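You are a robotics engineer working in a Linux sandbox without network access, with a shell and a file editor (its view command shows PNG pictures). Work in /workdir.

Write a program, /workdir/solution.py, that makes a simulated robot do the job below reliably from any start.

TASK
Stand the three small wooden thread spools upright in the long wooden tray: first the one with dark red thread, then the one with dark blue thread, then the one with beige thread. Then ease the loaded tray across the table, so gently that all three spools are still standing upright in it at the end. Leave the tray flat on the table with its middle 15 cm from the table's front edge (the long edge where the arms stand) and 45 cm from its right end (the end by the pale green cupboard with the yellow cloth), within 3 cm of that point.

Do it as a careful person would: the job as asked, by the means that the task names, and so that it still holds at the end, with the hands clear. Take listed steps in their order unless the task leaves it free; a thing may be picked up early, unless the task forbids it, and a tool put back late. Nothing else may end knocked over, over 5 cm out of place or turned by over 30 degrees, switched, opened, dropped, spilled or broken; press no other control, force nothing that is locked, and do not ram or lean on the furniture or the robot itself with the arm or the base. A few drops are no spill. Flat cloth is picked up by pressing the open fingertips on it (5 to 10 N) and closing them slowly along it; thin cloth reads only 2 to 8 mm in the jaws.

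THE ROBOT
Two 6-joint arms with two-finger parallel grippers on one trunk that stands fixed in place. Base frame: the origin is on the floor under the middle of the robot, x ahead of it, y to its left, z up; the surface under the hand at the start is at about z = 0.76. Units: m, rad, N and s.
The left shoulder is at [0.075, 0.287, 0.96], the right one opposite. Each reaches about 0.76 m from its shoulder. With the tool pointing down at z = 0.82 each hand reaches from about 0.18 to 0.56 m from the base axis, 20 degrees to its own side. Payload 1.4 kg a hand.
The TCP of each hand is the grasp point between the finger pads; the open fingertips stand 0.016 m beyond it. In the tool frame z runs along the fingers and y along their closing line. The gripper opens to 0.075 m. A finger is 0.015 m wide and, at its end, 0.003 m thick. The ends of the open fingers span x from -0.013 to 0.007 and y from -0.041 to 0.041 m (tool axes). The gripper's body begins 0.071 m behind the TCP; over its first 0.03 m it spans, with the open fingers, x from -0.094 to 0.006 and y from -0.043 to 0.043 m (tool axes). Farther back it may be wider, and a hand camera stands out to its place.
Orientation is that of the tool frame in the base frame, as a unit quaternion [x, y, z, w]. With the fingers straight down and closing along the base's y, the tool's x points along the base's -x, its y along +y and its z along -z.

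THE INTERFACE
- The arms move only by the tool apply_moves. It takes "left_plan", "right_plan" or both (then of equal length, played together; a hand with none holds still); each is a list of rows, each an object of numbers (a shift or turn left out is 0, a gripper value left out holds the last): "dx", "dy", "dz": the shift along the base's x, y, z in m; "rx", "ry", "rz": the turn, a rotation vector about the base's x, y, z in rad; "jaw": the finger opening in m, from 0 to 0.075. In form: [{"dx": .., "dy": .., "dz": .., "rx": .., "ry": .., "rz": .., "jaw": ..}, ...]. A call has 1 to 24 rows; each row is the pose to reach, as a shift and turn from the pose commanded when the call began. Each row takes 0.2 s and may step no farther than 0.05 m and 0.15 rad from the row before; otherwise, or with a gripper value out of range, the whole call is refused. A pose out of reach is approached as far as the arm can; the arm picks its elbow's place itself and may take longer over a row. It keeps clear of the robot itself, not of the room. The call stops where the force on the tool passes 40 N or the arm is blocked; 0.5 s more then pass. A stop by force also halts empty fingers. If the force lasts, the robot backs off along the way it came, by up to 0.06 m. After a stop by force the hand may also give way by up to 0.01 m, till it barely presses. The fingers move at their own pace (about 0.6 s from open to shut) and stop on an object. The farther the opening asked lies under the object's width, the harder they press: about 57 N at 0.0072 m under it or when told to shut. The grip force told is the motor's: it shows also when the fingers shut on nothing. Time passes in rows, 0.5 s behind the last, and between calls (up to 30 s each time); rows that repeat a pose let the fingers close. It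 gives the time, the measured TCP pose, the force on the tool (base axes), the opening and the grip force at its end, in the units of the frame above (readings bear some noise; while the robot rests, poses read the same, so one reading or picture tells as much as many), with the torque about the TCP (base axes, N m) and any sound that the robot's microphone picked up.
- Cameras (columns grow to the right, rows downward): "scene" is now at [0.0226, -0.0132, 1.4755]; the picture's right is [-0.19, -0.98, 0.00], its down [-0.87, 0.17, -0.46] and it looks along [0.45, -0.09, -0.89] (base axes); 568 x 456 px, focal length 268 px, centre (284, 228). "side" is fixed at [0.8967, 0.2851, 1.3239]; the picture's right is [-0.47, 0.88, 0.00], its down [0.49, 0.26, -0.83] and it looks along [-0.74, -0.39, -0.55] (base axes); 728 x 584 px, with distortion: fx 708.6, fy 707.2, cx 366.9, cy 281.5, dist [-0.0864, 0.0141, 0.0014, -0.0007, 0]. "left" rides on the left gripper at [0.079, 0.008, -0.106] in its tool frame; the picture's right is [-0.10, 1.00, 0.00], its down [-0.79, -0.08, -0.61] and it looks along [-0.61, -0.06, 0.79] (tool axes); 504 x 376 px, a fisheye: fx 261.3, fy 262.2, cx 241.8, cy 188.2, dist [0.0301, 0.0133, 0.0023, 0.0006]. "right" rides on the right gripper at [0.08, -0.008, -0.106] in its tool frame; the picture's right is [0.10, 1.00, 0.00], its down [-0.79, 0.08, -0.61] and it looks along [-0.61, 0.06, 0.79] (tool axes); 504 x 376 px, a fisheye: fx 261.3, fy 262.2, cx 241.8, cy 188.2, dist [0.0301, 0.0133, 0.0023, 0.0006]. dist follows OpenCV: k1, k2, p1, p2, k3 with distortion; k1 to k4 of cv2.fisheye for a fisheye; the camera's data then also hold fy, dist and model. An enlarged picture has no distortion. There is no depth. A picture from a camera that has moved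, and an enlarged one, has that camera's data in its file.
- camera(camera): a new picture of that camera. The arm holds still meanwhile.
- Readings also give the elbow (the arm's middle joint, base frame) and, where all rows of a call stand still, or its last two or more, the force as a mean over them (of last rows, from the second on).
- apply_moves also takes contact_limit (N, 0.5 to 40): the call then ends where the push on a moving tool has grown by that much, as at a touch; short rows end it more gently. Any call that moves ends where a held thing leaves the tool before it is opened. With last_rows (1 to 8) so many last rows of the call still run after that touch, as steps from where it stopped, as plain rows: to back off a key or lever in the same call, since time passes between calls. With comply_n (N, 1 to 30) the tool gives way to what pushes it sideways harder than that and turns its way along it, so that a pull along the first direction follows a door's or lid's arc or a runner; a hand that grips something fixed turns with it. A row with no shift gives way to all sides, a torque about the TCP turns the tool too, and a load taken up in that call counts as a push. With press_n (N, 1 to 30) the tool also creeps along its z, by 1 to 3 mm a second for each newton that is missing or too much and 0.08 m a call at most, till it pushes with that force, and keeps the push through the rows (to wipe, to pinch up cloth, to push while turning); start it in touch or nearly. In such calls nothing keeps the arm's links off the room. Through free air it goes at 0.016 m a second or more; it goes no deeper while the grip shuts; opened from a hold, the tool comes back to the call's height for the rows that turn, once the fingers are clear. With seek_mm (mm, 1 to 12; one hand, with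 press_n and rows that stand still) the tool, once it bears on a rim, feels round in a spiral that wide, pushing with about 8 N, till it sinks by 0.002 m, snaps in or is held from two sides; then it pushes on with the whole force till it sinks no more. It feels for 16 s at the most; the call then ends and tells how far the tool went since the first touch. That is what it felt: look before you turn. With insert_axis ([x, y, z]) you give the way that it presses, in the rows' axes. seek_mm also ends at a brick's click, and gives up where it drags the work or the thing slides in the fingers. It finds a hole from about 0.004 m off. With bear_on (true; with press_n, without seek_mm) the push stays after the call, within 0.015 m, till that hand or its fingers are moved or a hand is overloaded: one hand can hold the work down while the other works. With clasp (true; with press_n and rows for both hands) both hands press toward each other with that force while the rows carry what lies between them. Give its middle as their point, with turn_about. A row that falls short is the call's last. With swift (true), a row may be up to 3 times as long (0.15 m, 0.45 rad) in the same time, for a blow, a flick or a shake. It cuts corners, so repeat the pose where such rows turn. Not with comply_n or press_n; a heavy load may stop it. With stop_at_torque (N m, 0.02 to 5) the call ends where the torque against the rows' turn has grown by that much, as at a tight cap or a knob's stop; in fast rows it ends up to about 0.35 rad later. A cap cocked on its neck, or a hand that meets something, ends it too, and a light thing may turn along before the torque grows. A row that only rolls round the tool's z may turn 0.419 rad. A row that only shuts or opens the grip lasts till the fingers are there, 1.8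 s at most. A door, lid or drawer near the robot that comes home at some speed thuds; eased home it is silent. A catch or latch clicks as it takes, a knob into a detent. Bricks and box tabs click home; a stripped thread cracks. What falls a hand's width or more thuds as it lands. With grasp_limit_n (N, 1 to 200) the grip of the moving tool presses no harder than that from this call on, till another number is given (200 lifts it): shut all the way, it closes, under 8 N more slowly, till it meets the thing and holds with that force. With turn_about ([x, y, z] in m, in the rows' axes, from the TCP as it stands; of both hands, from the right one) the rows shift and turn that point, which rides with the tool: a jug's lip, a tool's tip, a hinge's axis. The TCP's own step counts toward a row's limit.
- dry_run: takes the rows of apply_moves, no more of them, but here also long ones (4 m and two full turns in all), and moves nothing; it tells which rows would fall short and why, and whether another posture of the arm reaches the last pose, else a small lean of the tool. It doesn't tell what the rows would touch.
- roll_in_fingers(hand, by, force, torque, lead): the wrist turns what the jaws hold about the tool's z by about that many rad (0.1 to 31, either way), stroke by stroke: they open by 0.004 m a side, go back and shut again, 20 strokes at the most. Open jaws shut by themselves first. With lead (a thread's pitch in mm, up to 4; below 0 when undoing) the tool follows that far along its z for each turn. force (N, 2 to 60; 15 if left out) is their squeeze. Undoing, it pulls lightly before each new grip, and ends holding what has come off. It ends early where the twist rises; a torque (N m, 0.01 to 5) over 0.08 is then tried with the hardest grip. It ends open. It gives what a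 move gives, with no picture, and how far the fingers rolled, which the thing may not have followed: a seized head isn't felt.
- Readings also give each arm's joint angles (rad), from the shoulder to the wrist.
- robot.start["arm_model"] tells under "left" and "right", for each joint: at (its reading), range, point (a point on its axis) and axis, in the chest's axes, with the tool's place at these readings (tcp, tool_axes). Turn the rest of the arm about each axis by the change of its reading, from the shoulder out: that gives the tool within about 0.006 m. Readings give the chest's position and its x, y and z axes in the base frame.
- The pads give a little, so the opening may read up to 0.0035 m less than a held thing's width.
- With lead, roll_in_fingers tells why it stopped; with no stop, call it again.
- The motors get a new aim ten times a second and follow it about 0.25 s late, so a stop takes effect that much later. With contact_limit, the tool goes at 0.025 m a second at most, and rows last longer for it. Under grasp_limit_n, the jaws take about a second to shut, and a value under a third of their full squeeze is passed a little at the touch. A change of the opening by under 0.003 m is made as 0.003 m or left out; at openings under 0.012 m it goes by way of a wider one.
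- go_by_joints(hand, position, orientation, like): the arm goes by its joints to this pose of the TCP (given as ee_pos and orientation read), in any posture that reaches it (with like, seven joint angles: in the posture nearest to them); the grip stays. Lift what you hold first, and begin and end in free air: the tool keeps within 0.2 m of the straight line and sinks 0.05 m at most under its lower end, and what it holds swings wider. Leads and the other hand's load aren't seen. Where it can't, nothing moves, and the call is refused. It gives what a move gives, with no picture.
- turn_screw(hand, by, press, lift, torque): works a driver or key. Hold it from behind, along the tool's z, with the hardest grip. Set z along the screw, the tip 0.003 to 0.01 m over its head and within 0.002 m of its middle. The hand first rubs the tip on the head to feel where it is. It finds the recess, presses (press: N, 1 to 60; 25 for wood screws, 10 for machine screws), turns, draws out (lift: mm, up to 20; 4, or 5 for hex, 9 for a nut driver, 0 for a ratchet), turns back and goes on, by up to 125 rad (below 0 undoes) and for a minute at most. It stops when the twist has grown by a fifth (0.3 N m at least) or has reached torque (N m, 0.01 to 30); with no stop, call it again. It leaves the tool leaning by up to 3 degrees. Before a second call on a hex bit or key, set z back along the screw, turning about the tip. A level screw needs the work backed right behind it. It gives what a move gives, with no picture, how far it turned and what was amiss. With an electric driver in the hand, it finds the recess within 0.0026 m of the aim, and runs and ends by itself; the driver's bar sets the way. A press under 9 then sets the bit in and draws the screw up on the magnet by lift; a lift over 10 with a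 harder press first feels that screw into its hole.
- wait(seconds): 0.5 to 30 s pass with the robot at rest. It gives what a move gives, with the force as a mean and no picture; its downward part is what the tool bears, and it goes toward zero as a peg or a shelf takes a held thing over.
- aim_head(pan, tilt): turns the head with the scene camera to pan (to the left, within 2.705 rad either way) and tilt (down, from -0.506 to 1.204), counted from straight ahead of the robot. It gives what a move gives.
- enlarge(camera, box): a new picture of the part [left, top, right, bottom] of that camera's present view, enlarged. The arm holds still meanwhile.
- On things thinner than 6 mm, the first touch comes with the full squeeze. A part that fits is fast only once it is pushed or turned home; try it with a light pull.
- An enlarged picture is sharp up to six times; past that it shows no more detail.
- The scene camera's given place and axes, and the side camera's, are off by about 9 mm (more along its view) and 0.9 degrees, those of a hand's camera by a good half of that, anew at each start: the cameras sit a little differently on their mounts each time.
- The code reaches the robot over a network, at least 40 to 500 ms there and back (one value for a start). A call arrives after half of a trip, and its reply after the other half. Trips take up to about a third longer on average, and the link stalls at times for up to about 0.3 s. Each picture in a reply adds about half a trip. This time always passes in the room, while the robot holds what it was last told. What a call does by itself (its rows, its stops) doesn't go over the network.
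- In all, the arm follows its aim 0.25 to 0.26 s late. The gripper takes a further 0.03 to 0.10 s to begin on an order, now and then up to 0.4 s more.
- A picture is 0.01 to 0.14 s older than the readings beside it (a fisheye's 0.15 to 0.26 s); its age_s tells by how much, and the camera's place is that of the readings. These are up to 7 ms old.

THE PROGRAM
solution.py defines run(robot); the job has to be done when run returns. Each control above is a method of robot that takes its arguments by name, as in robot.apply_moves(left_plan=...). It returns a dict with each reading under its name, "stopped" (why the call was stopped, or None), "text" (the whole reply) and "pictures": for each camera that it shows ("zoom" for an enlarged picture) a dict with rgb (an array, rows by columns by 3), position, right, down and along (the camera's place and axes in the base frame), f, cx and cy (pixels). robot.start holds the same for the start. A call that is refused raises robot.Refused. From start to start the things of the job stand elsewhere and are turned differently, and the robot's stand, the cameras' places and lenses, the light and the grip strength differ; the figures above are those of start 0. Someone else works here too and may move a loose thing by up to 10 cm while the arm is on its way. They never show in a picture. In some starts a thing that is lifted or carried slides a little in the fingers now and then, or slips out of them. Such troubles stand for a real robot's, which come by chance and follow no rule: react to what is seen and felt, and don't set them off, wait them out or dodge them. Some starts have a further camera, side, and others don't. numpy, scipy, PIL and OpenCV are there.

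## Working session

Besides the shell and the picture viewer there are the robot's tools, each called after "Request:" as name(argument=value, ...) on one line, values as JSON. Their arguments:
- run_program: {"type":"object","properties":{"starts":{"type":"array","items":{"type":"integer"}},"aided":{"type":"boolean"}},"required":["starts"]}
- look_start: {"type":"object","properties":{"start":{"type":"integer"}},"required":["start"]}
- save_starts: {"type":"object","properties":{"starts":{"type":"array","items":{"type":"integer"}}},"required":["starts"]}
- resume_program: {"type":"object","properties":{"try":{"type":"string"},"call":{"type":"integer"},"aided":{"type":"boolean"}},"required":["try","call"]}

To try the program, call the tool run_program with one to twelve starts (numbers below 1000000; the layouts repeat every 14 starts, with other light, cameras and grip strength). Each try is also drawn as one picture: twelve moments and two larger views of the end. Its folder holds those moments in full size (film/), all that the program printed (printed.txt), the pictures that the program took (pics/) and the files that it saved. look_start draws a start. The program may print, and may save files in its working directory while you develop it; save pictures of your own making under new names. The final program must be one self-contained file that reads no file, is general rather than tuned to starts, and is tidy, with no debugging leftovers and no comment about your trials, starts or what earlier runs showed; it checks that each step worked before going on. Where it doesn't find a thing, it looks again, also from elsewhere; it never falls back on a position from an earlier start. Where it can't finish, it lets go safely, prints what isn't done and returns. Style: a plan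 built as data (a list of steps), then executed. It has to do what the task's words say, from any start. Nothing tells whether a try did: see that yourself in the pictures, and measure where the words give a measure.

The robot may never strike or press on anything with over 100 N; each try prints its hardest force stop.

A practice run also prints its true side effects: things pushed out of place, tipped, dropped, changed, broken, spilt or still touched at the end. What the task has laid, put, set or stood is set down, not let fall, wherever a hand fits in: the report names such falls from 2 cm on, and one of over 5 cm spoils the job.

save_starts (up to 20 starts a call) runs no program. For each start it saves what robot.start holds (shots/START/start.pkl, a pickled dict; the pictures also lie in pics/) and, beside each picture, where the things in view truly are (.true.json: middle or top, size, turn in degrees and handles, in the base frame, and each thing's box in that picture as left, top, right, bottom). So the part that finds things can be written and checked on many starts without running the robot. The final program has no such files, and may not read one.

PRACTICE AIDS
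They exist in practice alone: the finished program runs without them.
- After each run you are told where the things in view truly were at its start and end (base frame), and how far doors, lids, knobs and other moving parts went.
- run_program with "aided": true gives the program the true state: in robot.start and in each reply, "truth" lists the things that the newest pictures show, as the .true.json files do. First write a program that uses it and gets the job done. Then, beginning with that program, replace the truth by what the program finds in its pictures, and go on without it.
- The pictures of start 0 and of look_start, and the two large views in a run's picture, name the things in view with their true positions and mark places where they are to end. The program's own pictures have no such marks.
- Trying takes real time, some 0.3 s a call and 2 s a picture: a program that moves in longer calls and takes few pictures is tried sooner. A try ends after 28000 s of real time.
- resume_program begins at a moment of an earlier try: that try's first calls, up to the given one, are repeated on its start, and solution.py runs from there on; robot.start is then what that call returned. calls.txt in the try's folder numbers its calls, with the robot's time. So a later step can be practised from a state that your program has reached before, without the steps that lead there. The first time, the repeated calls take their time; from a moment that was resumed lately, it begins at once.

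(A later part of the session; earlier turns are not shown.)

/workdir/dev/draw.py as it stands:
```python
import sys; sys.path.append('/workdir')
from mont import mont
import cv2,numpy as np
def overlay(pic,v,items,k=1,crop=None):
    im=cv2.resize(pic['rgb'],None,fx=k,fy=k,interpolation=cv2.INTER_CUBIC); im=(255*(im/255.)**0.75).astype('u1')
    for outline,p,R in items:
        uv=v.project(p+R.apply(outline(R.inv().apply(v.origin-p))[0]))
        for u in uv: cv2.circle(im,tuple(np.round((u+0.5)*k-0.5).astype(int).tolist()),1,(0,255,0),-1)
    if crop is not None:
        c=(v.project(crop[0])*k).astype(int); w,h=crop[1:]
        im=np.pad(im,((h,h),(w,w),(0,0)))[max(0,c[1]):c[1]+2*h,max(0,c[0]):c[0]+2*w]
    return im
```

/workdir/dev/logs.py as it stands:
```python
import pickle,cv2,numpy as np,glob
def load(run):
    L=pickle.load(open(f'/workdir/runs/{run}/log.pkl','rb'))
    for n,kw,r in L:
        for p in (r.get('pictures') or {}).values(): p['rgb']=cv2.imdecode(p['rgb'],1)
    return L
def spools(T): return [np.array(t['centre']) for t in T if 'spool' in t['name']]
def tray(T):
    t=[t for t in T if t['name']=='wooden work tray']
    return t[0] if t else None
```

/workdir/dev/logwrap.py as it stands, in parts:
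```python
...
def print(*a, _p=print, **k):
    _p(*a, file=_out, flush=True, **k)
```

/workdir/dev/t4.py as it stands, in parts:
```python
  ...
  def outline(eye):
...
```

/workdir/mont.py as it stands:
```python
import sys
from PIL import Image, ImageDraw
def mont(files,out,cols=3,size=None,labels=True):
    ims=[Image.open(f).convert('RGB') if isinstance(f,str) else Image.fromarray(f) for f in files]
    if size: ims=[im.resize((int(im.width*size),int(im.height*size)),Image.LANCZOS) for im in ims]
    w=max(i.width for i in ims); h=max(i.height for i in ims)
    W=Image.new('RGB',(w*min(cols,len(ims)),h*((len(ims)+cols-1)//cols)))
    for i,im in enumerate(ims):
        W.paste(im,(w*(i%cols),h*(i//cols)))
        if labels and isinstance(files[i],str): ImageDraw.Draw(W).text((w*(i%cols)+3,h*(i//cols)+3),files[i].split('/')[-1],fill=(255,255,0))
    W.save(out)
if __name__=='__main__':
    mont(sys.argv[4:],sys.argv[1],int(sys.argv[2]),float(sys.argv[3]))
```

View /tmp/a.png

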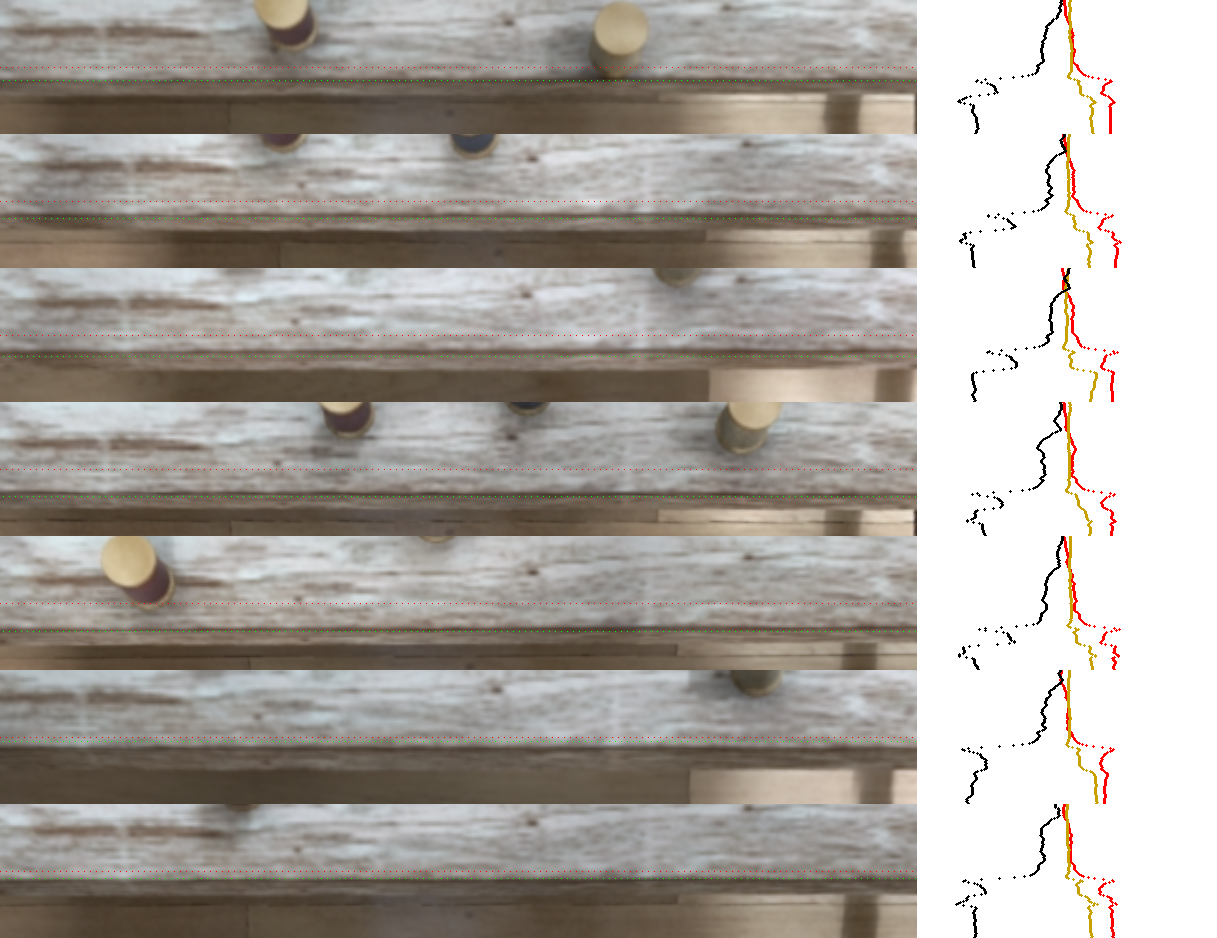

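```bash
cd /workdir/dev; cat > main.py <<'E'
"""Stands three thread spools in the wooden tray, then slides the loaded tray to its place.

The head camera surveys the table; the hand cameras guide the last centimetres of each move.
"""
import itertools
from collections import namedtuple

import cv2
import numpy as np
from scipy.spatial.transform import Rotation

Stand = namedtuple("Stand", "thread slot")  # slot: metres left of the tray's middle
Slide = namedtuple("Slide", "from_front from_right")
PLAN = [Stand("dark red", 0.068), Stand("dark blue", 0.0), Stand("beige", -0.068), Slide(0.15, 0.45)]
ATTEMPTS = 6

TABLE_Z = 0.76
SPOOL_RADIUS, THREAD_RADIUS, SPOOL_HEIGHT, FLANGE = 0.0152, 0.0136, 0.040, 0.0032
TRAY_LENGTH, TRAY_WIDTH, TRAY_HEIGHT, TRAY_WALL, TRAY_FLOOR = 0.27, 0.11, 0.014, 0.005, 0.004

WIDE_JAW, PICK_JAW, RELEASE_JAW, RIM_JAW = 0.075, 0.062, 0.056, 0.036
SPOOL_GRIP_N, TRAY_GRIP_N = 20, 35
GRIP_BELOW_TOP, CARRY_HEIGHT, TRAVEL_Z = 0.014, 0.031, 0.9
LEANS = np.radians([22, 30, 38, 45])
# Head pan and tilt, with the middle (y) and half width of the stretch of table that is enlarged.
HEAD_LOOKS = [(0.0, 1.05, 0.04, 0.34), (0.0, 1.05, 0.25, 0.25), (0.0, 1.05, -0.2, 0.25),
              (0.35, 1.0, 0.2, 0.34), (-0.35, 1.0, -0.15, 0.34)]

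TONES = np.array([[1, -1, 0], [-0.8, 1.8, -1], [1 / 3, 1 / 3, 1 / 3]])
UP = np.array([0.0, 0.0, 1.0])
LEVEL = np.array([1.0, 1.0, 0.0])

Scene = namedtuple("Scene", "table tray spools")


class Setback(Exception):
    """A step didn't go as planned; it is tried again after a new look."""


# ---------------------------------------------------------------- geometry

class Pose(namedtuple("Pose", "position turn")):
    def place(self, points):
        return self.position + self.turn.apply(points)

    def local(self, points):
        return self.turn.inv().apply(points - self.position)

    def shifted(self, shift):
        return Pose(self.position + shift, self.turn)

    def toward(self, other, share):
        spin = (other.turn * self.turn.inv()).as_rotvec()
        return Pose(self.position + share * (other.position - self.position),
                    Rotation.from_rotvec(share * spin) * self.turn)


def length(v):
    return np.linalg.norm(v, axis=-1)


def heading(angle):
    return np.array([np.cos(angle), np.sin(angle), 0.0])


def bearing(v):
    return np.arctan2(v[1], v[0])


def level_pose(position, angle=0.0):
    return Pose(np.array(position, float), Rotation.from_rotvec(angle * UP))


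def tool_turn(yaw, lean):
    """Fingers down with their tips leaning toward yaw, closing along a level line."""
    return Rotation.from_euler("ZY", [yaw, np.pi - lean])


def level_grid(centre, half_x, half_y, cell):
    x, y = np.meshgrid(np.arange(-half_x, half_x, cell), np.arange(-half_y, half_y, cell), indexing="ij")
    return np.dstack([x, y, 0 * x]) + centre


def finger_points(jaw):
    """Points on the two fingers in the tool frame, indexed by finger, point and axis."""
    points = []
    for z, flare, thickness in ((0.016, -0.004, 0.003), (0.0, -0.018, 0.005), (-0.02, -0.036, 0.010),
                                (-0.04, -0.056, 0.018), (-0.052, -0.094, 0.025)):
        for x in np.linspace(flare, 0.007, 2 + int((0.007 - flare) / 0.015)):
            points += [(x, jaw / 2, z), (x, jaw / 2 + thickness, z)]
    return np.array([points, np.array(points) * [1, -1, 1]])


def hand_points(jaw):
    """Points on the fingers and on the hand's camera, in the tool frame."""
    camera = list(itertools.product((0.07, 0.1), (-0.02, 0.0, 0.02), (-0.095, -0.115)))
    return np.vstack([*finger_points(jaw), camera])


def spool_points(spool):
    """Points on both rims of a spool, whose frame lies in its upper end face with the body below."""
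    return spool.place([SPOOL_RADIUS * heading(a) - z * UP for a in np.arange(0, 6.28, 0.52) for z in (0, SPOOL_HEIGHT)])


def spool_middle(spool):
    return spool.place(-SPOOL_HEIGHT / 2 * UP)


def beyond_rim(tray, points):
    """Level distance outside the tray's outer wall, below 0 inside."""
    return (np.abs(tray.local(points)[..., :2]) - [TRAY_LENGTH / 2, TRAY_WIDTH / 2]).max(-1)


def clearance(points, spools, tray=None):
    """Least gap to the spools and the tray's rim for points that come down from above."""
    gaps = [1.0]
    for middle in map(spool_middle, spools):
        offset = points - middle
        gaps.append(np.maximum(length(offset * LEVEL) - SPOOL_RADIUS, offset[:, 2] - SPOOL_HEIGHT / 2).min())
    if tray:
        beside = np.abs(beyond_rim(tray, points) + TRAY_WALL / 2) - TRAY_WALL / 2
        gaps.append(np.maximum(beside, tray.local(points)[:, 2] - TRAY_HEIGHT + 0.006).min())
    return min(gaps)


# ---------------------------------------------------------------- vision

class View:
    """A picture with its camera; colours are read as redness, yellowness and brightness."""

    def __init__(self, picture, shift=0.0, white=None):
        self.origin = np.array(picture["position"], float) + shift
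        self.axes = np.array([picture["right"], picture["down"], picture["along"]], float)
        self.focal = np.array([picture["f"], picture.get("fy", picture["f"])])
        self.centre = np.array([picture["cx"], picture["cy"]])
        self.fisheye = picture["dist"] if picture.get("model") == "fisheye" else None
        self.size = np.array(picture["rgb"].shape[1::-1])
        self.colour = cv2.GaussianBlur(picture["rgb"].astype("f4"), (0, 0), 0.7) + 4
        self.white = self.table_white() if white is None else white
        self.colour /= self.white

    def project(self, points):
        c = (points - self.origin) @ self.axes.T
        if self.fisheye is None:
            return c[..., :2] / np.maximum(c[..., 2:], 1e-3) * self.focal + self.centre
        radius = length(c[..., :2]) + 1e-12
        angle = np.arctan2(radius, c[..., 2])
        scale = angle * np.polyval([*self.fisheye[::-1], 1], angle ** 2) / radius
        return c[..., :2] * scale[..., None] * self.focal + self.centre

    def at_pixels(self, uv):
        """Colours at a 2-D array of pixels, NaN outside the picture."""
        uv = uv.astype("f4")
        return cv2.remap(self.colour, uv[..., 0], uv[..., 1], cv2.INTER_LINEAR, borderValue=[np.nan] * 3)

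    def at(self, points):
        """Tones at points in the room, all near 0 for the table's pale paint."""
        uv = self.project(points)
        return np.log(self.at_pixels(uv) if uv.ndim == 3 else self.at_pixels(uv[None])[0]) @ TONES.T

    def table_white(self):
        colours = self.at_pixels(self.project(level_grid([0.46, 0.0, TABLE_Z], 0.12, 0.36, 0.004)))
        colours = colours[np.isfinite(colours[..., 1])]
        if len(colours) < 200:
            colours = self.colour.reshape(-1, 3)
        return np.median(colours[colours[:, 1] >= np.percentile(colours[:, 1], 70)], axis=0)

    def hide(self, points):
        """Blanks the part of the picture that these points span."""
        hull = cv2.convexHull(self.project(points).astype("i4"))
        mask = cv2.fillConvexPoly(np.zeros(self.colour.shape[:2], "u1"), hull, 1)
        self.colour[cv2.dilate(mask, np.ones((9, 9), "u1")) > 0] = np.nan


def fit_outline(view, outline, start, reaches, slack, band=(1.2,)):
    """Moves a rigid outline onto the picture's edges; gives the share of it that was found, and its pose.

    outline(eye) gives points, tangents and outward directions in the thing's own frame, and the tone
    step to expect going inward (None for any). reaches are the search distances, pass by pass; slack
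    holds the expected errors of the start's position (3) and turn (3); band is in pixels.
    """
    pose, share, taps = start, 0.0, np.linspace(-1, 1, 41)
    prior = np.diag(np.array(slack, float) ** -2)
    for reach in reaches:
        points, tangents, outward, step = outline(pose.local(view.origin))
        points, index = pose.place(points), np.arange(len(points))
        uv = view.project(points)
        jacobian = np.stack([view.project(points + 1e-4 * e) - uv for e in np.eye(3)], -1) / 1e-4
        normal = np.einsum("nij,nj->ni", jacobian, pose.turn.apply(tangents))[:, ::-1] * [1, -1]
        facing = np.einsum("ni,nij,nj->n", normal, jacobian, pose.turn.apply(outward))
        normal *= (np.sign(facing) / (length(normal) + 1e-9))[:, None]
        gradient = np.einsum("ni,nij->nj", normal, jacobian)
        span = np.maximum(reach * length(gradient), 2.0)
        line = uv[:, None] + (span[:, None] * taps)[..., None] * normal[:, None]
        inner, outer = (np.mean([view.at_pixels(line + side * depth * normal[:, None]) for depth in band], axis=0)
                        for side in (-1, 1))
        change = 2 * (inner - outer) @ TONES.T / (inner + outer).mean((1, 2), keepdims=True, where=inner + outer > 0)
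        strength = length(change * [1.5, 2.0, 0.7]) if step is None else change @ step
        seen = np.isfinite(strength[:, 14:27]).all(1)
        strength = np.nan_to_num(strength)
        best = (strength * np.exp(-0.7 * taps ** 2)).argmax(1)
        for _ in range(4):
            near = np.clip(best[:, None] + [0, -1, 1], 0, len(taps) - 1)
            best = near[index, np.take_along_axis(strength, near, 1).argmax(1)]
        gap = span * taps[best]
        trust = np.clip(strength[index, best] / 0.1 - 0.5, 0, 1) * seen * (np.abs(taps[best]) < 1)
        rows = np.c_[gradient, np.cross(points - pose.position, gradient)]
        drift = np.r_[pose.position - start.position, (pose.turn * start.turn.inv()).as_rotvec()]
        delta = np.zeros(6)
        for scale in (0.6, 0.4, 0.25, 0.15, 0.15):
            weighted = rows.T * 0.3 * trust / (1 + ((gap - rows @ delta) / np.maximum(scale * span, 0.7)) ** 2) ** 2
            delta = np.linalg.solve(weighted @ rows + prior, weighted @ gap - prior @ drift)
        pose = Pose(pose.position + delta[:3], Rotation.from_rotvec(delta[3:]) * pose.turn)
        share = (trust * (np.abs(gap - rows @ delta) < 1.5)).sum() / max(seen.sum(), 0.5 * len(seen))
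    return share, pose


def spool_outline(eye):
    """Edges of a spool that show from above its end face."""
    facing, parts = bearing(eye), []
    for z, first, last, count in ((0, 85, 275, 44), (FLANGE, -80, 80, 24), (SPOOL_HEIGHT - 0.0013, -80, 80, 24)):
        out = np.array([heading(facing + a) for a in np.radians(np.linspace(first, last, count))])
        parts.append((SPOOL_RADIUS * out - z * UP, np.cross(UP, out), out))
    distance = max(length(eye * LEVEL), THREAD_RADIUS)
    half = np.arccos(THREAD_RADIUS / distance)
    depths = np.linspace(min(FLANGE + 0.008 * abs(eye[2]) / distance, 0.024), 0.028, 10)[:, None]
    for out in (heading(facing - half), heading(facing + half)):
        parts.append((THREAD_RADIUS * out - depths * UP, UP + 0 * depths, out + 0 * depths))
    return (*map(np.concatenate, zip(*parts)), None)


def tray_outline(eye):
    """Silhouette of the tray, whose frame lies under its middle with x along its length."""
    parts, half = [], np.array([TRAY_LENGTH / 2, TRAY_WIDTH / 2, 0])
    for side in range(4):
        out = heading(side * np.pi / 2)
        along = np.cross(UP, out)
        spots = (abs(along @ half) - 0.008) * np.linspace(-1, 1, 36 if side % 2 else 24)[:, None]
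        z = 0.001 if eye @ out > abs(out @ half) else TRAY_HEIGHT - 0.001
        parts.append((out * half + spots * along + z * UP, along + 0 * spots, out + 0 * spots))
    return (*map(np.concatenate, zip(*parts)), np.array([1.5, 0.0, -0.2]))


def finger_outline(_eye):
    """Silhouette of the wide open fingertips as the hand's camera sees them, in the tool frame."""
    corners = np.array([(-0.036, 0.0383, -0.02), (-0.004, 0.0372, 0.0146), (0.006, 0.0372, 0.0146),
                        (0.006, 0.0402, 0.0146), (0.007, 0.0431, -0.008), (0.007, 0.0487, -0.025)])
    outward = np.array([(0, -1, 0), (0, -1, 0), (0, 0, 1), (0, 1, 0), (0, 1, 0)])
    parts = []
    for mirror in ([1, 1, 1], [1, -1, 1]):
        for a, b, out, count in zip(corners * mirror, corners[1:] * mirror, outward * mirror, (10, 4, 3, 10, 5)):
            share = (np.arange(count)[:, None] + 0.5) / count
            parts.append((a + share * (b - a), b - a + 0 * share, out + 0 * share))
    return (*map(np.concatenate, zip(*parts)), np.array([0.0, 0.0, -1.0]))


def first(items):
    return items[0]


def spool_tops(view, grid, count):
    """Upright poses on a level grid that look like a spool's pale wooden end, the best first."""
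    cell = length(grid[1, 0] - grid[0, 0])
    wood = np.clip(np.nan_to_num(view.at(grid)[..., 1]) / 0.14, 0, 1)
    n = int(0.023 / cell)
    radius = cell * np.hypot(*np.mgrid[-n:n + 1, -n:n + 1])
    disc, ring = radius < SPOOL_RADIUS - 0.001, (radius > SPOOL_RADIUS + 0.002) & (radius < 0.023)
    score, tops = cv2.filter2D(wood, -1, disc / disc.sum() - ring / ring.sum()), []
    while len(tops) < count and score.max() > 0.2:
        tops.append(level_pose(grid.reshape(-1, 3)[score.argmax()]))
        score[length(grid - tops[-1].position) < 0.016] = 0
    return tops


def thread_colour(view, spool):
    """Name of the thread on a spool at this pose; None where the colours are not a spool's."""
    eye = spool.local(view.origin)
    shown = min(FLANGE + 0.003 + 0.0025 * eye[2] / (length(eye * LEVEL) + 1e-6), 0.028)
    face = view.at(spool.place([r * heading(a) for r in (0.005, 0.011) for a in np.arange(0, 6.28, 0.5)]))
    thread = view.at(spool.place([THREAD_RADIUS * heading(bearing(eye) + a) - z * UP
                                  for a in np.linspace(-0.6, 0.6, 5) for z in np.linspace(shown, 0.032, 5)]))
    if not (0.03 < np.median(face[:, 1]) < 0.3 and face[:, 1].std() < 0.06 and np.isfinite(thread).all()):
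        return None
    redness, yellowness, brightness = np.median(thread, axis=0)
    if redness > 0.17:
        return "dark red" if yellowness < -0.05 else None
    if yellowness > 0.045:
        return "beige"
    return "dark blue" if brightness < -0.8 else None


def find_spools(view, guesses, slack):
    """The best fitting spool of each thread colour, starting from these poses."""
    fits = [fit_outline(view, spool_outline, guess, (0.003, 0.003, 0.002, 0.001), slack) for guess in guesses]
    spools = {thread_colour(view, pose): pose for share, pose in sorted(fits, key=first) if share > 0.68}
    spools.pop(None, None)
    return spools


def find_tray(view, centre, half_x, half_y, slack):
    """Pose of the tray round this point of the table, with its x pointing left; None if it isn't seen."""
    cell, guesses = 0.004, []
    grid = level_grid(centre * LEVEL + (TABLE_Z + TRAY_HEIGHT / 2) * UP, half_x, half_y, cell)
    brown = np.nan_to_num(np.clip(view.at(grid)[..., 0] / 0.2, 0, 1) - 0.45)
    for angle in np.radians(np.arange(0, 180, 3)):
        beyond = beyond_rim(level_pose(0 * UP, angle), level_grid(0 * UP, 0.164, 0.164, cell).reshape(-1, 3))
        inside, ring = (beyond < 0) * (0.15 + np.exp(-abs(beyond) / 0.008)), (beyond > 0) * np.exp(-abs(beyond) / 0.01)
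        kernel = (inside / inside.sum() - ring / ring.sum()).reshape(int(np.sqrt(beyond.size)), -1)
        score = cv2.filter2D(brown, -1, kernel, borderType=cv2.BORDER_CONSTANT)
        guesses.append((score.max(), grid.reshape(-1, 3)[score.argmax()] - TRAY_HEIGHT / 2 * UP, angle))
    _, middle, angle = max(guesses, key=first)
    starts = [level_pose(middle + along * heading(angle) + nearer * (view.origin - middle) / length(view.origin - middle), angle)
              for along in (0, -0.03, 0.03) for nearer in (0, 0.014)]
    share, tray = max((fit_outline(view, tray_outline, start, (0.02, 0.012, 0.008, 0.005, 0.003, 0.002), slack,
                                   (1.2, 2.5, 4)) for start in starts), key=first)
    return tray if share > 0.65 else None


def find_table(view, level):
    """Frame at the table's front right corner, x along its depth; None if its edges aren't seen."""
    def best_line(origin, angles, offsets, stretch, measure):
        lines = []
        for angle in angles:
            points = origin + offsets[:, None, None] * heading(angle) + stretch[:, None] * heading(angle + np.pi / 2)
            score = measure(view.at(points))
            lines.append((score.max(), origin + offsets[score.argmax()] * heading(angle), angle))
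        return max(lines, key=first)

    def step(values, cells):
        """Mean of the next cells less the mean of those before, along the first axis."""
        kernel = np.r_[-np.ones(cells), 0, np.ones(cells)][:, None] / cells
        return np.nan_to_num(cv2.filter2D(np.nan_to_num(values), -1, kernel) + 0 * values)

    def floor_to_paint(tones):
        pale = np.clip(1.2 - 3 * tones[..., 0] - 1.7 * tones[..., 1] + tones[..., 2] / 2, 0, 1)
        pale[tones[..., 2] < -1.5] = np.nan
        return (step(pale, 3) + step(pale, 25)).mean(1)

    def side_to_top(tones):
        return np.median(step(tones @ [-2, 0, 1], 5), axis=1)

    def any_edge(tones):
        return np.percentile(length(step(tones * [3, 4, 1], 3)), 25, axis=1)

    front, fine = np.arange(-0.35, 0.3, 0.008), np.radians(np.arange(-3, 3.1, 0.25))
    contrast, point, angle = best_line(level * UP, np.radians(np.arange(-20, 20.1, 1)), np.arange(0.12, 0.6, 0.002),
                                       front, floor_to_paint)
    _, point, angle = best_line(point, angle + fine, np.arange(-0.03, 0.02, 0.001), front, side_to_top)
    sharpness, corner, _ = best_line(point, angle - np.pi / 2 + fine, np.arange(0.25, 0.9, 0.002),
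                                     np.arange(0.02, 0.36, 0.004), any_edge)
    return level_pose(corner, angle) if contrast > 0.6 and sharpness > 0.2 else None
E
cat > t10.py <<'E'
from logs import *; from view import RUNS
from main import *
import time
np.set_printoptions(precision=1,suppress=True,linewidth=160)
A=[]
for run in RUNS:
    L=load(run); line=run
    for a_,b_ in ((3,4),(-2,-1)):
        t0=time.time()
        plain=View(L[a_][2]['pictures']['scene']); T=L[a_][2]['truth']; v=View(L[b_][2]['pictures']['zoom'],white=plain.white)
        tr=find_tray(v,np.array([0.48,0.04,0]),0.24,0.34,[0.02,0.02,0.012,0.01,0.01,0.1]); t1=time.time()
        lv=tr.position[2]+0.002
        tb=find_table(plain,lv); t2=time.time()
        g=level_grid(np.array([0.2,0.04-tb.position[1],0.04]),0.2,0.4,0.0015); g=tb.place(g.reshape(-1,3)).reshape(g.shape)
        sp=find_spools(v,spool_tops(v,g,14),[0.01,0.01,0.003,0.01,0.01,0.01])
        strip=np.array([t for t in T if 'strip' in t['name']][0]['top']); gt=strip+[0.02,-0.35,0]; tc=np.array(tray(T)['centre'])
        e=(tb.place([0.15,0.45,0])-tr.position-(gt-tc))[:2]*1000; A.append(np.r_[e,1000*(tr.position[2]-0.76)])
        tru=spools(T)
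        line+=' | %s %s %.1f %.1f %.1f'%(e,[int(1000*min(length((s.position-tr.position-(c-tc))*LEVEL) for c in tru)) for k,s in sorted(sp.items())],t1-t0,t2-t1,time.time()-t2)
    print(line)
A=np.array(A); print(A[::2].mean(0),A[::2].std(0),A[1::2].mean(0),A[1::2].std(0))
E
python3 t10.py
```

```text
005_start0 | [ 7.4 -7.7] [2, 1, 2] 0.2 0.3 0.2 | [ 5.9 -5.6] [2, 1, 0] 0.2 0.3 0.1
006_start1 | [ 1.1 -3.3] [2, 2, 2] 0.2 0.3 0.1 | [ 6.4 -2.6] [2, 2, 1] 0.2 0.3 0.1
006_start2 | [-1.2 -1.3] [2, 2, 4] 0.2 0.3 0.1 | [-6.4 -1.1] [2, 0, 0] 0.2 0.3 0.1
006_start3 | [5.5 3.6] [1, 1, 0] 0.2 0.2 0.1 | [3.1 3.8] [0, 1, 1] 0.2 0.3 0.1
006_start4 | [ 4.7 -2.4] [1, 1, 0] 0.2 0.3 0.1 | [ 7.4 -3.1] [1, 1, 2] 0.2 0.3 0.1
006_start5 | [2.9 1.7] [0, 1, 3] 0.2 0.3 0.1 | [-2.1  3.6] [1, 1, 0] 0.2 0.3 0.1
006_start6 | [ 9.9 -5.4] [3, 1, 1] 0.2 0.3 0.1 | [ 8.9 -3.3] [2, 1, 0] 0.2 0.3 0.1
006_start7 | [-16.2  -7.1] [3, 2, 2] 0.2 0.3 0.1 | [-12.4  -3.5] [1, 1, 1] 0.2 0.3 0.1
006_start8 | [10.9  3.8] [0, 0, 1] 0.2 0.3 0.1 | [10.3  3.8] [1, 1, 1] 0.2 0.3 0.1
006_start9 | [ 6.7 -2.3] [2, 1, 1] 0.2 0.3 0.1 | [ 7.2 -3. ] [1, 1, 1] 0.2 0.3 0.1
005_start10 | [ 2.6 -4.9] [4, 1, 3] 0.2 0.3 0.1 | [ 3.4 -3.4] [2, 1, 1] 0.2 0.3 0.1
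006_start11 | [-4.1  1.2] [2, 3, 1] 0.2 0.3 0.1 | [-1.8  0.6] [2, 2, 1] 0.2 0.3 0.1
006_start12 | [4.7 8.2] [5, 2, 0] 0.3 0.4 0.2 | [6.9 3. ] [3, 1, 2] 0.3 0.4 0.2
006_start13 | [6.5 2.7] [1, 0, 0] 0.3 0.4 0.2 | [3.5 2.5] [0, 0, 0] 0.2 0.3 0.1
[ 3.  -0.9 -2.8] [6.6 4.5 7.3] [ 2.9 -0.6 -1.8] [6.2 3.2 8.1]/workdir/dev/main.py:197: RuntimeWarning: Mean of empty slice.
  change = 2 * (inner - outer) @ TONES.T / (inner + outer).mean((1, 2), keepdims=True, where=inner + outer > 0)
numpy/_core/_methods.py:136: RuntimeWarning: invalid value encountered in divide
  ret = um.true_divide(
```

```bash
cd /workdir/dev; python3 - <<'E'
s=open('main.py').read()
s=s.replace("(inner + outer).mean((1, 2), keepdims=True, where=inner + outer > 0)","(inner + outer)[:, 14:27].mean((1, 2), keepdims=True)")
s=s.replace("seen = np.isfinite(strength[:, 14:27]).all(1)","seen = np.isfinite(strength).any(1)")
open('main.py','w').write(s)
E
cat > t9.py <<'E'
from logs import *; from view import RUNS
from draw import *; from main import *
ims=[]
for run in ('006_start7','006_start8','006_start6','006_start11','006_start2'):
    L=load(run); plain=View(L[3][2]['pictures']['scene']); T=L[3][2]['truth']
    v=View(L[4][2]['pictures']['zoom'],white=plain.white)
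    tr=find_tray(v,np.array([0.48,0.04,0]),0.24,0.34,[0.02,0.02,0.012,0.01,0.01,0.1]); tb=find_table(plain,tr.position[2]+0.002)
    strip=np.array([t for t in T if 'strip' in t['name']][0]['top']); tc=np.array(tray(T)['centre'])
    X=np.arange(0.04,-0.04,-0.0007); Y=np.arange(1.0,-0.05,-0.0008)
    G=tb.position+X[:,None,None]*tb.turn.apply([1,0,0])+Y[:,None]*tb.turn.apply([0,1,0])
    im=np.clip(np.nan_to_num(plain.at_pixels(plain.project(G)))*200,0,255).astype('u1')
    im[np.argmin(abs(X)),::6]=(255,0,0)
    true=tb.local(tr.position)[0]-(tc[0]-strip[0]+0.13); im[np.argmin(abs(X-true)),3::6]=(0,255,0)
    print(run,np.degrees(tb.turn.as_rotvec()),np.degrees(tr.turn.as_rotvec()),true)
    ims.append(im)
mont(ims,'/tmp/a.png',1)
E
python3 t9.py
```

```text
006_start7 [0. 0. 0.] [-7.37153740e-02  4.47658176e-02  9.02089043e+01] 0.01635872027939239
006_start8 [-0.   -0.   -0.25] [ 0.29937527  0.15262736 89.6057448 ] -0.014832622609782159
006_start6 [0.   0.   1.25] [ 0.12926471  0.09252041 90.96439204] -0.010450660194798622
006_start11 [0. 0. 0.] [ 3.43469870e-02 -5.99574333e-02  8.97045968e+01] 0.004825494434660016
006_start2 [0. 0. 1.] [8.87336445e-02 1.23182765e-01 9.10546936e+01] 0.006207218408602472
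```

View /tmp/a.png

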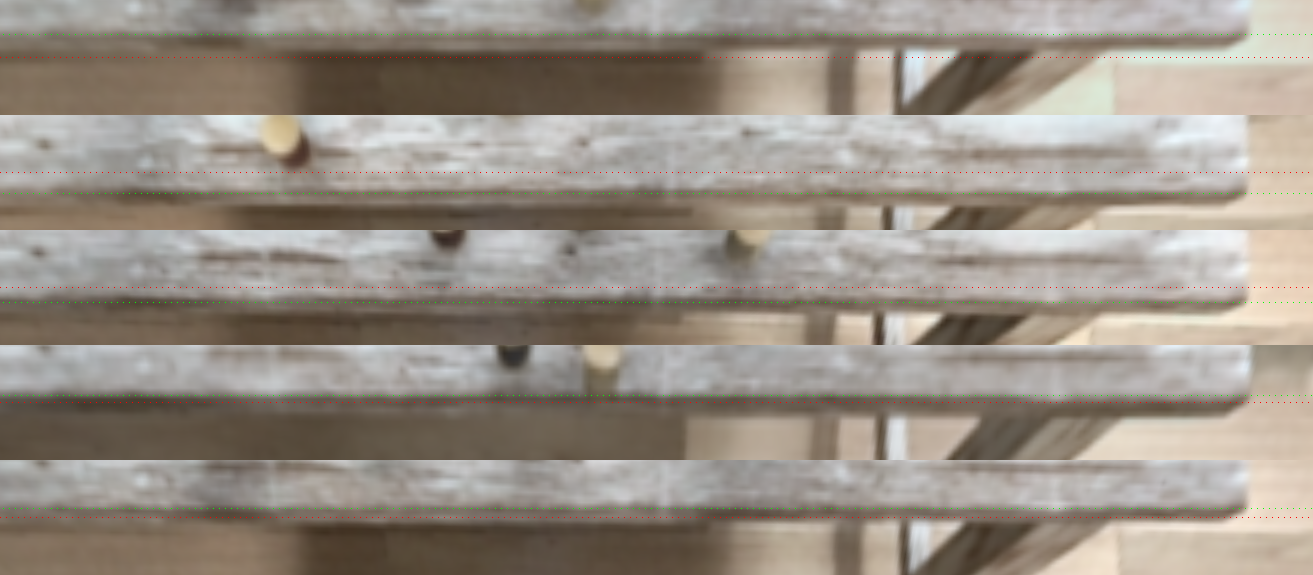

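```bash
cd /workdir/dev; python3 - <<'E'
s=open('main.py').read()
s=s.replace('''    sharpness, corner, _ = best_line(point, angle - np.pi / 2 + fine, np.arange(0.25, 0.9, 0.002),
                                     np.arange(0.02, 0.36, 0.004), any_edge)
''','''    sharpness, end, _ = best_line(point, angle - np.pi / 2 + fine, np.arange(0.25, 0.9, 0.002),
                                  np.arange(0.02, 0.36, 0.004), any_edge)
    corner = point + length(end - point) * heading(angle - np.pi / 2)
''')
open('main.py','w').write(s)
E
python3 t10.py
```

```text
005_start0 | [ 2.4 -7.8] [2, 1, 3] 0.2 0.3 0.2 | [ 1.3 -5.7] [2, 1, 0] 0.2 0.3 0.1
006_start1 | [ 1.1 -3.3] [2, 2, 1] 0.2 0.3 0.1 | [ 1.6 -2.6] [2, 2, 1] 0.2 0.3 0.1
006_start2 | [-8.1 -1.4] [2, 2, 4] 0.2 0.3 0.1 | [-11.1  -1.8] [2, 0, 0] 0.2 0.3 0.1
006_start3 | [1.4 1.5] [1, 1, 0] 0.2 0.3 0.1 | [1.3 1.8] [1, 1, 1] 0.3 0.4 0.2
006_start4 | [ 2.5 -2.4] [1, 1, 0] 0.2 0.3 0.1 | [ 3.2 -3.8] [1, 1, 2] 0.2 0.3 0.1
006_start5 | [3.1 1.7] [0, 1, 3] 0.2 0.3 0.1 | [0.7 3.8] [1, 1, 0] 0.2 0.3 0.1
006_start6 | [ 5.2 -5.5] [3, 1, 1] 0.2 0.3 0.1 | [ 1.7 -5.5] [2, 1, 0] 0.2 0.3 0.1
006_start7 | [-11.8  -7.1] [3, 3, 2] 0.2 0.3 0.1 | [-10.4  -3.4] [2, 1, 0] 0.2 0.3 0.1
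006_start8 | [2.5 4. ] [0, 0, 1] 0.2 0.3 0.1 | [3.3 1.8] [1, 1, 1] 0.2 0.3 0.1
006_start9 | [ 4.2 -2.4] [2, 1, 1] 0.2 0.3 0.1 | [ 2.3 -3.2] [1, 1, 1] 0.2 0.3 0.1
005_start10 | [ 4.8 -4.9] [4, 1, 3] 0.2 0.3 0.1 | [-0.  -3.5] [2, 1, 1] 0.2 0.3 0.1
006_start11 | [-0.   1.1] [2, 3, 1] 0.2 0.3 0.1 | [1.1 0.8] [2, 2, 1] 0.2 0.3 0.1
006_start12 | [0.2 8.2] [5, 2, 0] 0.2 0.2 0.1 | [0.6 1.1] [3, 1, 2] 0.2 0.2 0.1
006_start13 | [2.8 2.8] [1, 0, 0] 0.2 0.3 0.1 | [1.6 3.1] [0, 0, 0] 0.2 0.3 0.2
[ 0.7 -1.1 -2.6] [4.7 4.4 7.1] [-0.2 -1.2 -1.9] [4.4 3.1 8. ]
```

```bash
cd /workdir/dev; sed -i 's/np.median(step(tones @ \[-2, 0, 1\], 5), axis=1)/np.median(step(np.exp(tones @ [-3, 0, 1.5]), 5), axis=1)/' main.py; python3 t10.py
```

```text
005_start0 | [ 3.4 -7.8] [2, 1, 3] 0.2 0.3 0.1 | [ 2.3 -5.7] [2, 1, 0] 0.2 0.3 0.1
006_start1 | [ 3.1 -3.3] [2, 2, 2] 0.2 0.2 0.1 | [ 4.1 -2. ] [2, 2, 1] 0.2 0.3 0.1
006_start2 | [ 4.7 -1.8] [2, 2, 4] 0.2 0.3 0.2 | [ 1.9 -1.6] [2, 0, 0] 0.3 0.3 0.2
006_start3 | [2.4 3.5] [1, 1, 0] 0.2 0.3 0.2 | [2.3 1.8] [1, 1, 1] 0.2 0.3 0.1
006_start4 | [ 3.5 -2.4] [1, 1, 0] 0.2 0.3 0.1 | [ 3.4 -3.1] [1, 1, 2] 0.2 0.3 0.1
006_start5 | [4.1 1.8] [0, 1, 3] 0.2 0.4 0.2 | [0.7 3.8] [1, 1, 0] 0.3 0.4 0.2
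006_start6 | [ 6.2 -5.4] [3, 1, 1] 0.3 0.4 0.2 | [ 3.7 -3.4] [2, 1, 0] 0.3 0.4 0.2
006_start7 | [ 1.2 -7.1] [3, 2, 2] 0.2 0.3 0.1 | [ 2.6 -5.4] [2, 1, 1] 0.2 0.3 0.2
006_start8 | [2.5 4. ] [0, 0, 1] 0.2 0.3 0.1 | [3.3 1.8] [1, 1, 1] 0.2 0.4 0.2
006_start9 | [ 6.2 -4.4] [2, 1, 1] 0.2 0.3 0.1 | [ 3.3 -3.2] [1, 1, 1] 0.2 0.3 0.1
005_start10 | [ 5.8 -4.9] [4, 1, 3] 0.2 0.3 0.2 | [ 1.  -3.4] [2, 1, 1] 0.2 0.3 0.1
006_start11 | [1.  1.1] [2, 3, 1] 0.2 0.2 0.1 | [2.1 0.8] [3, 2, 1] 0.2 0.3 0.2
006_start12 | [1.2 8.2] [4, 2, 0] 0.3 0.4 0.1 | [1.6 1.1] [3, 1, 2] 0.2 0.3 0.1
006_start13 | [2.8 2.8] [1, 0, 0] 0.2 0.3 0.1 | [1.4 2.5] [0, 0, 0] 0.2 0.3 0.1
[ 3.4 -1.1 -2.6] [1.7 4.6 7.1] [ 2.4 -1.2 -1.9] [1. 3. 8.]
```

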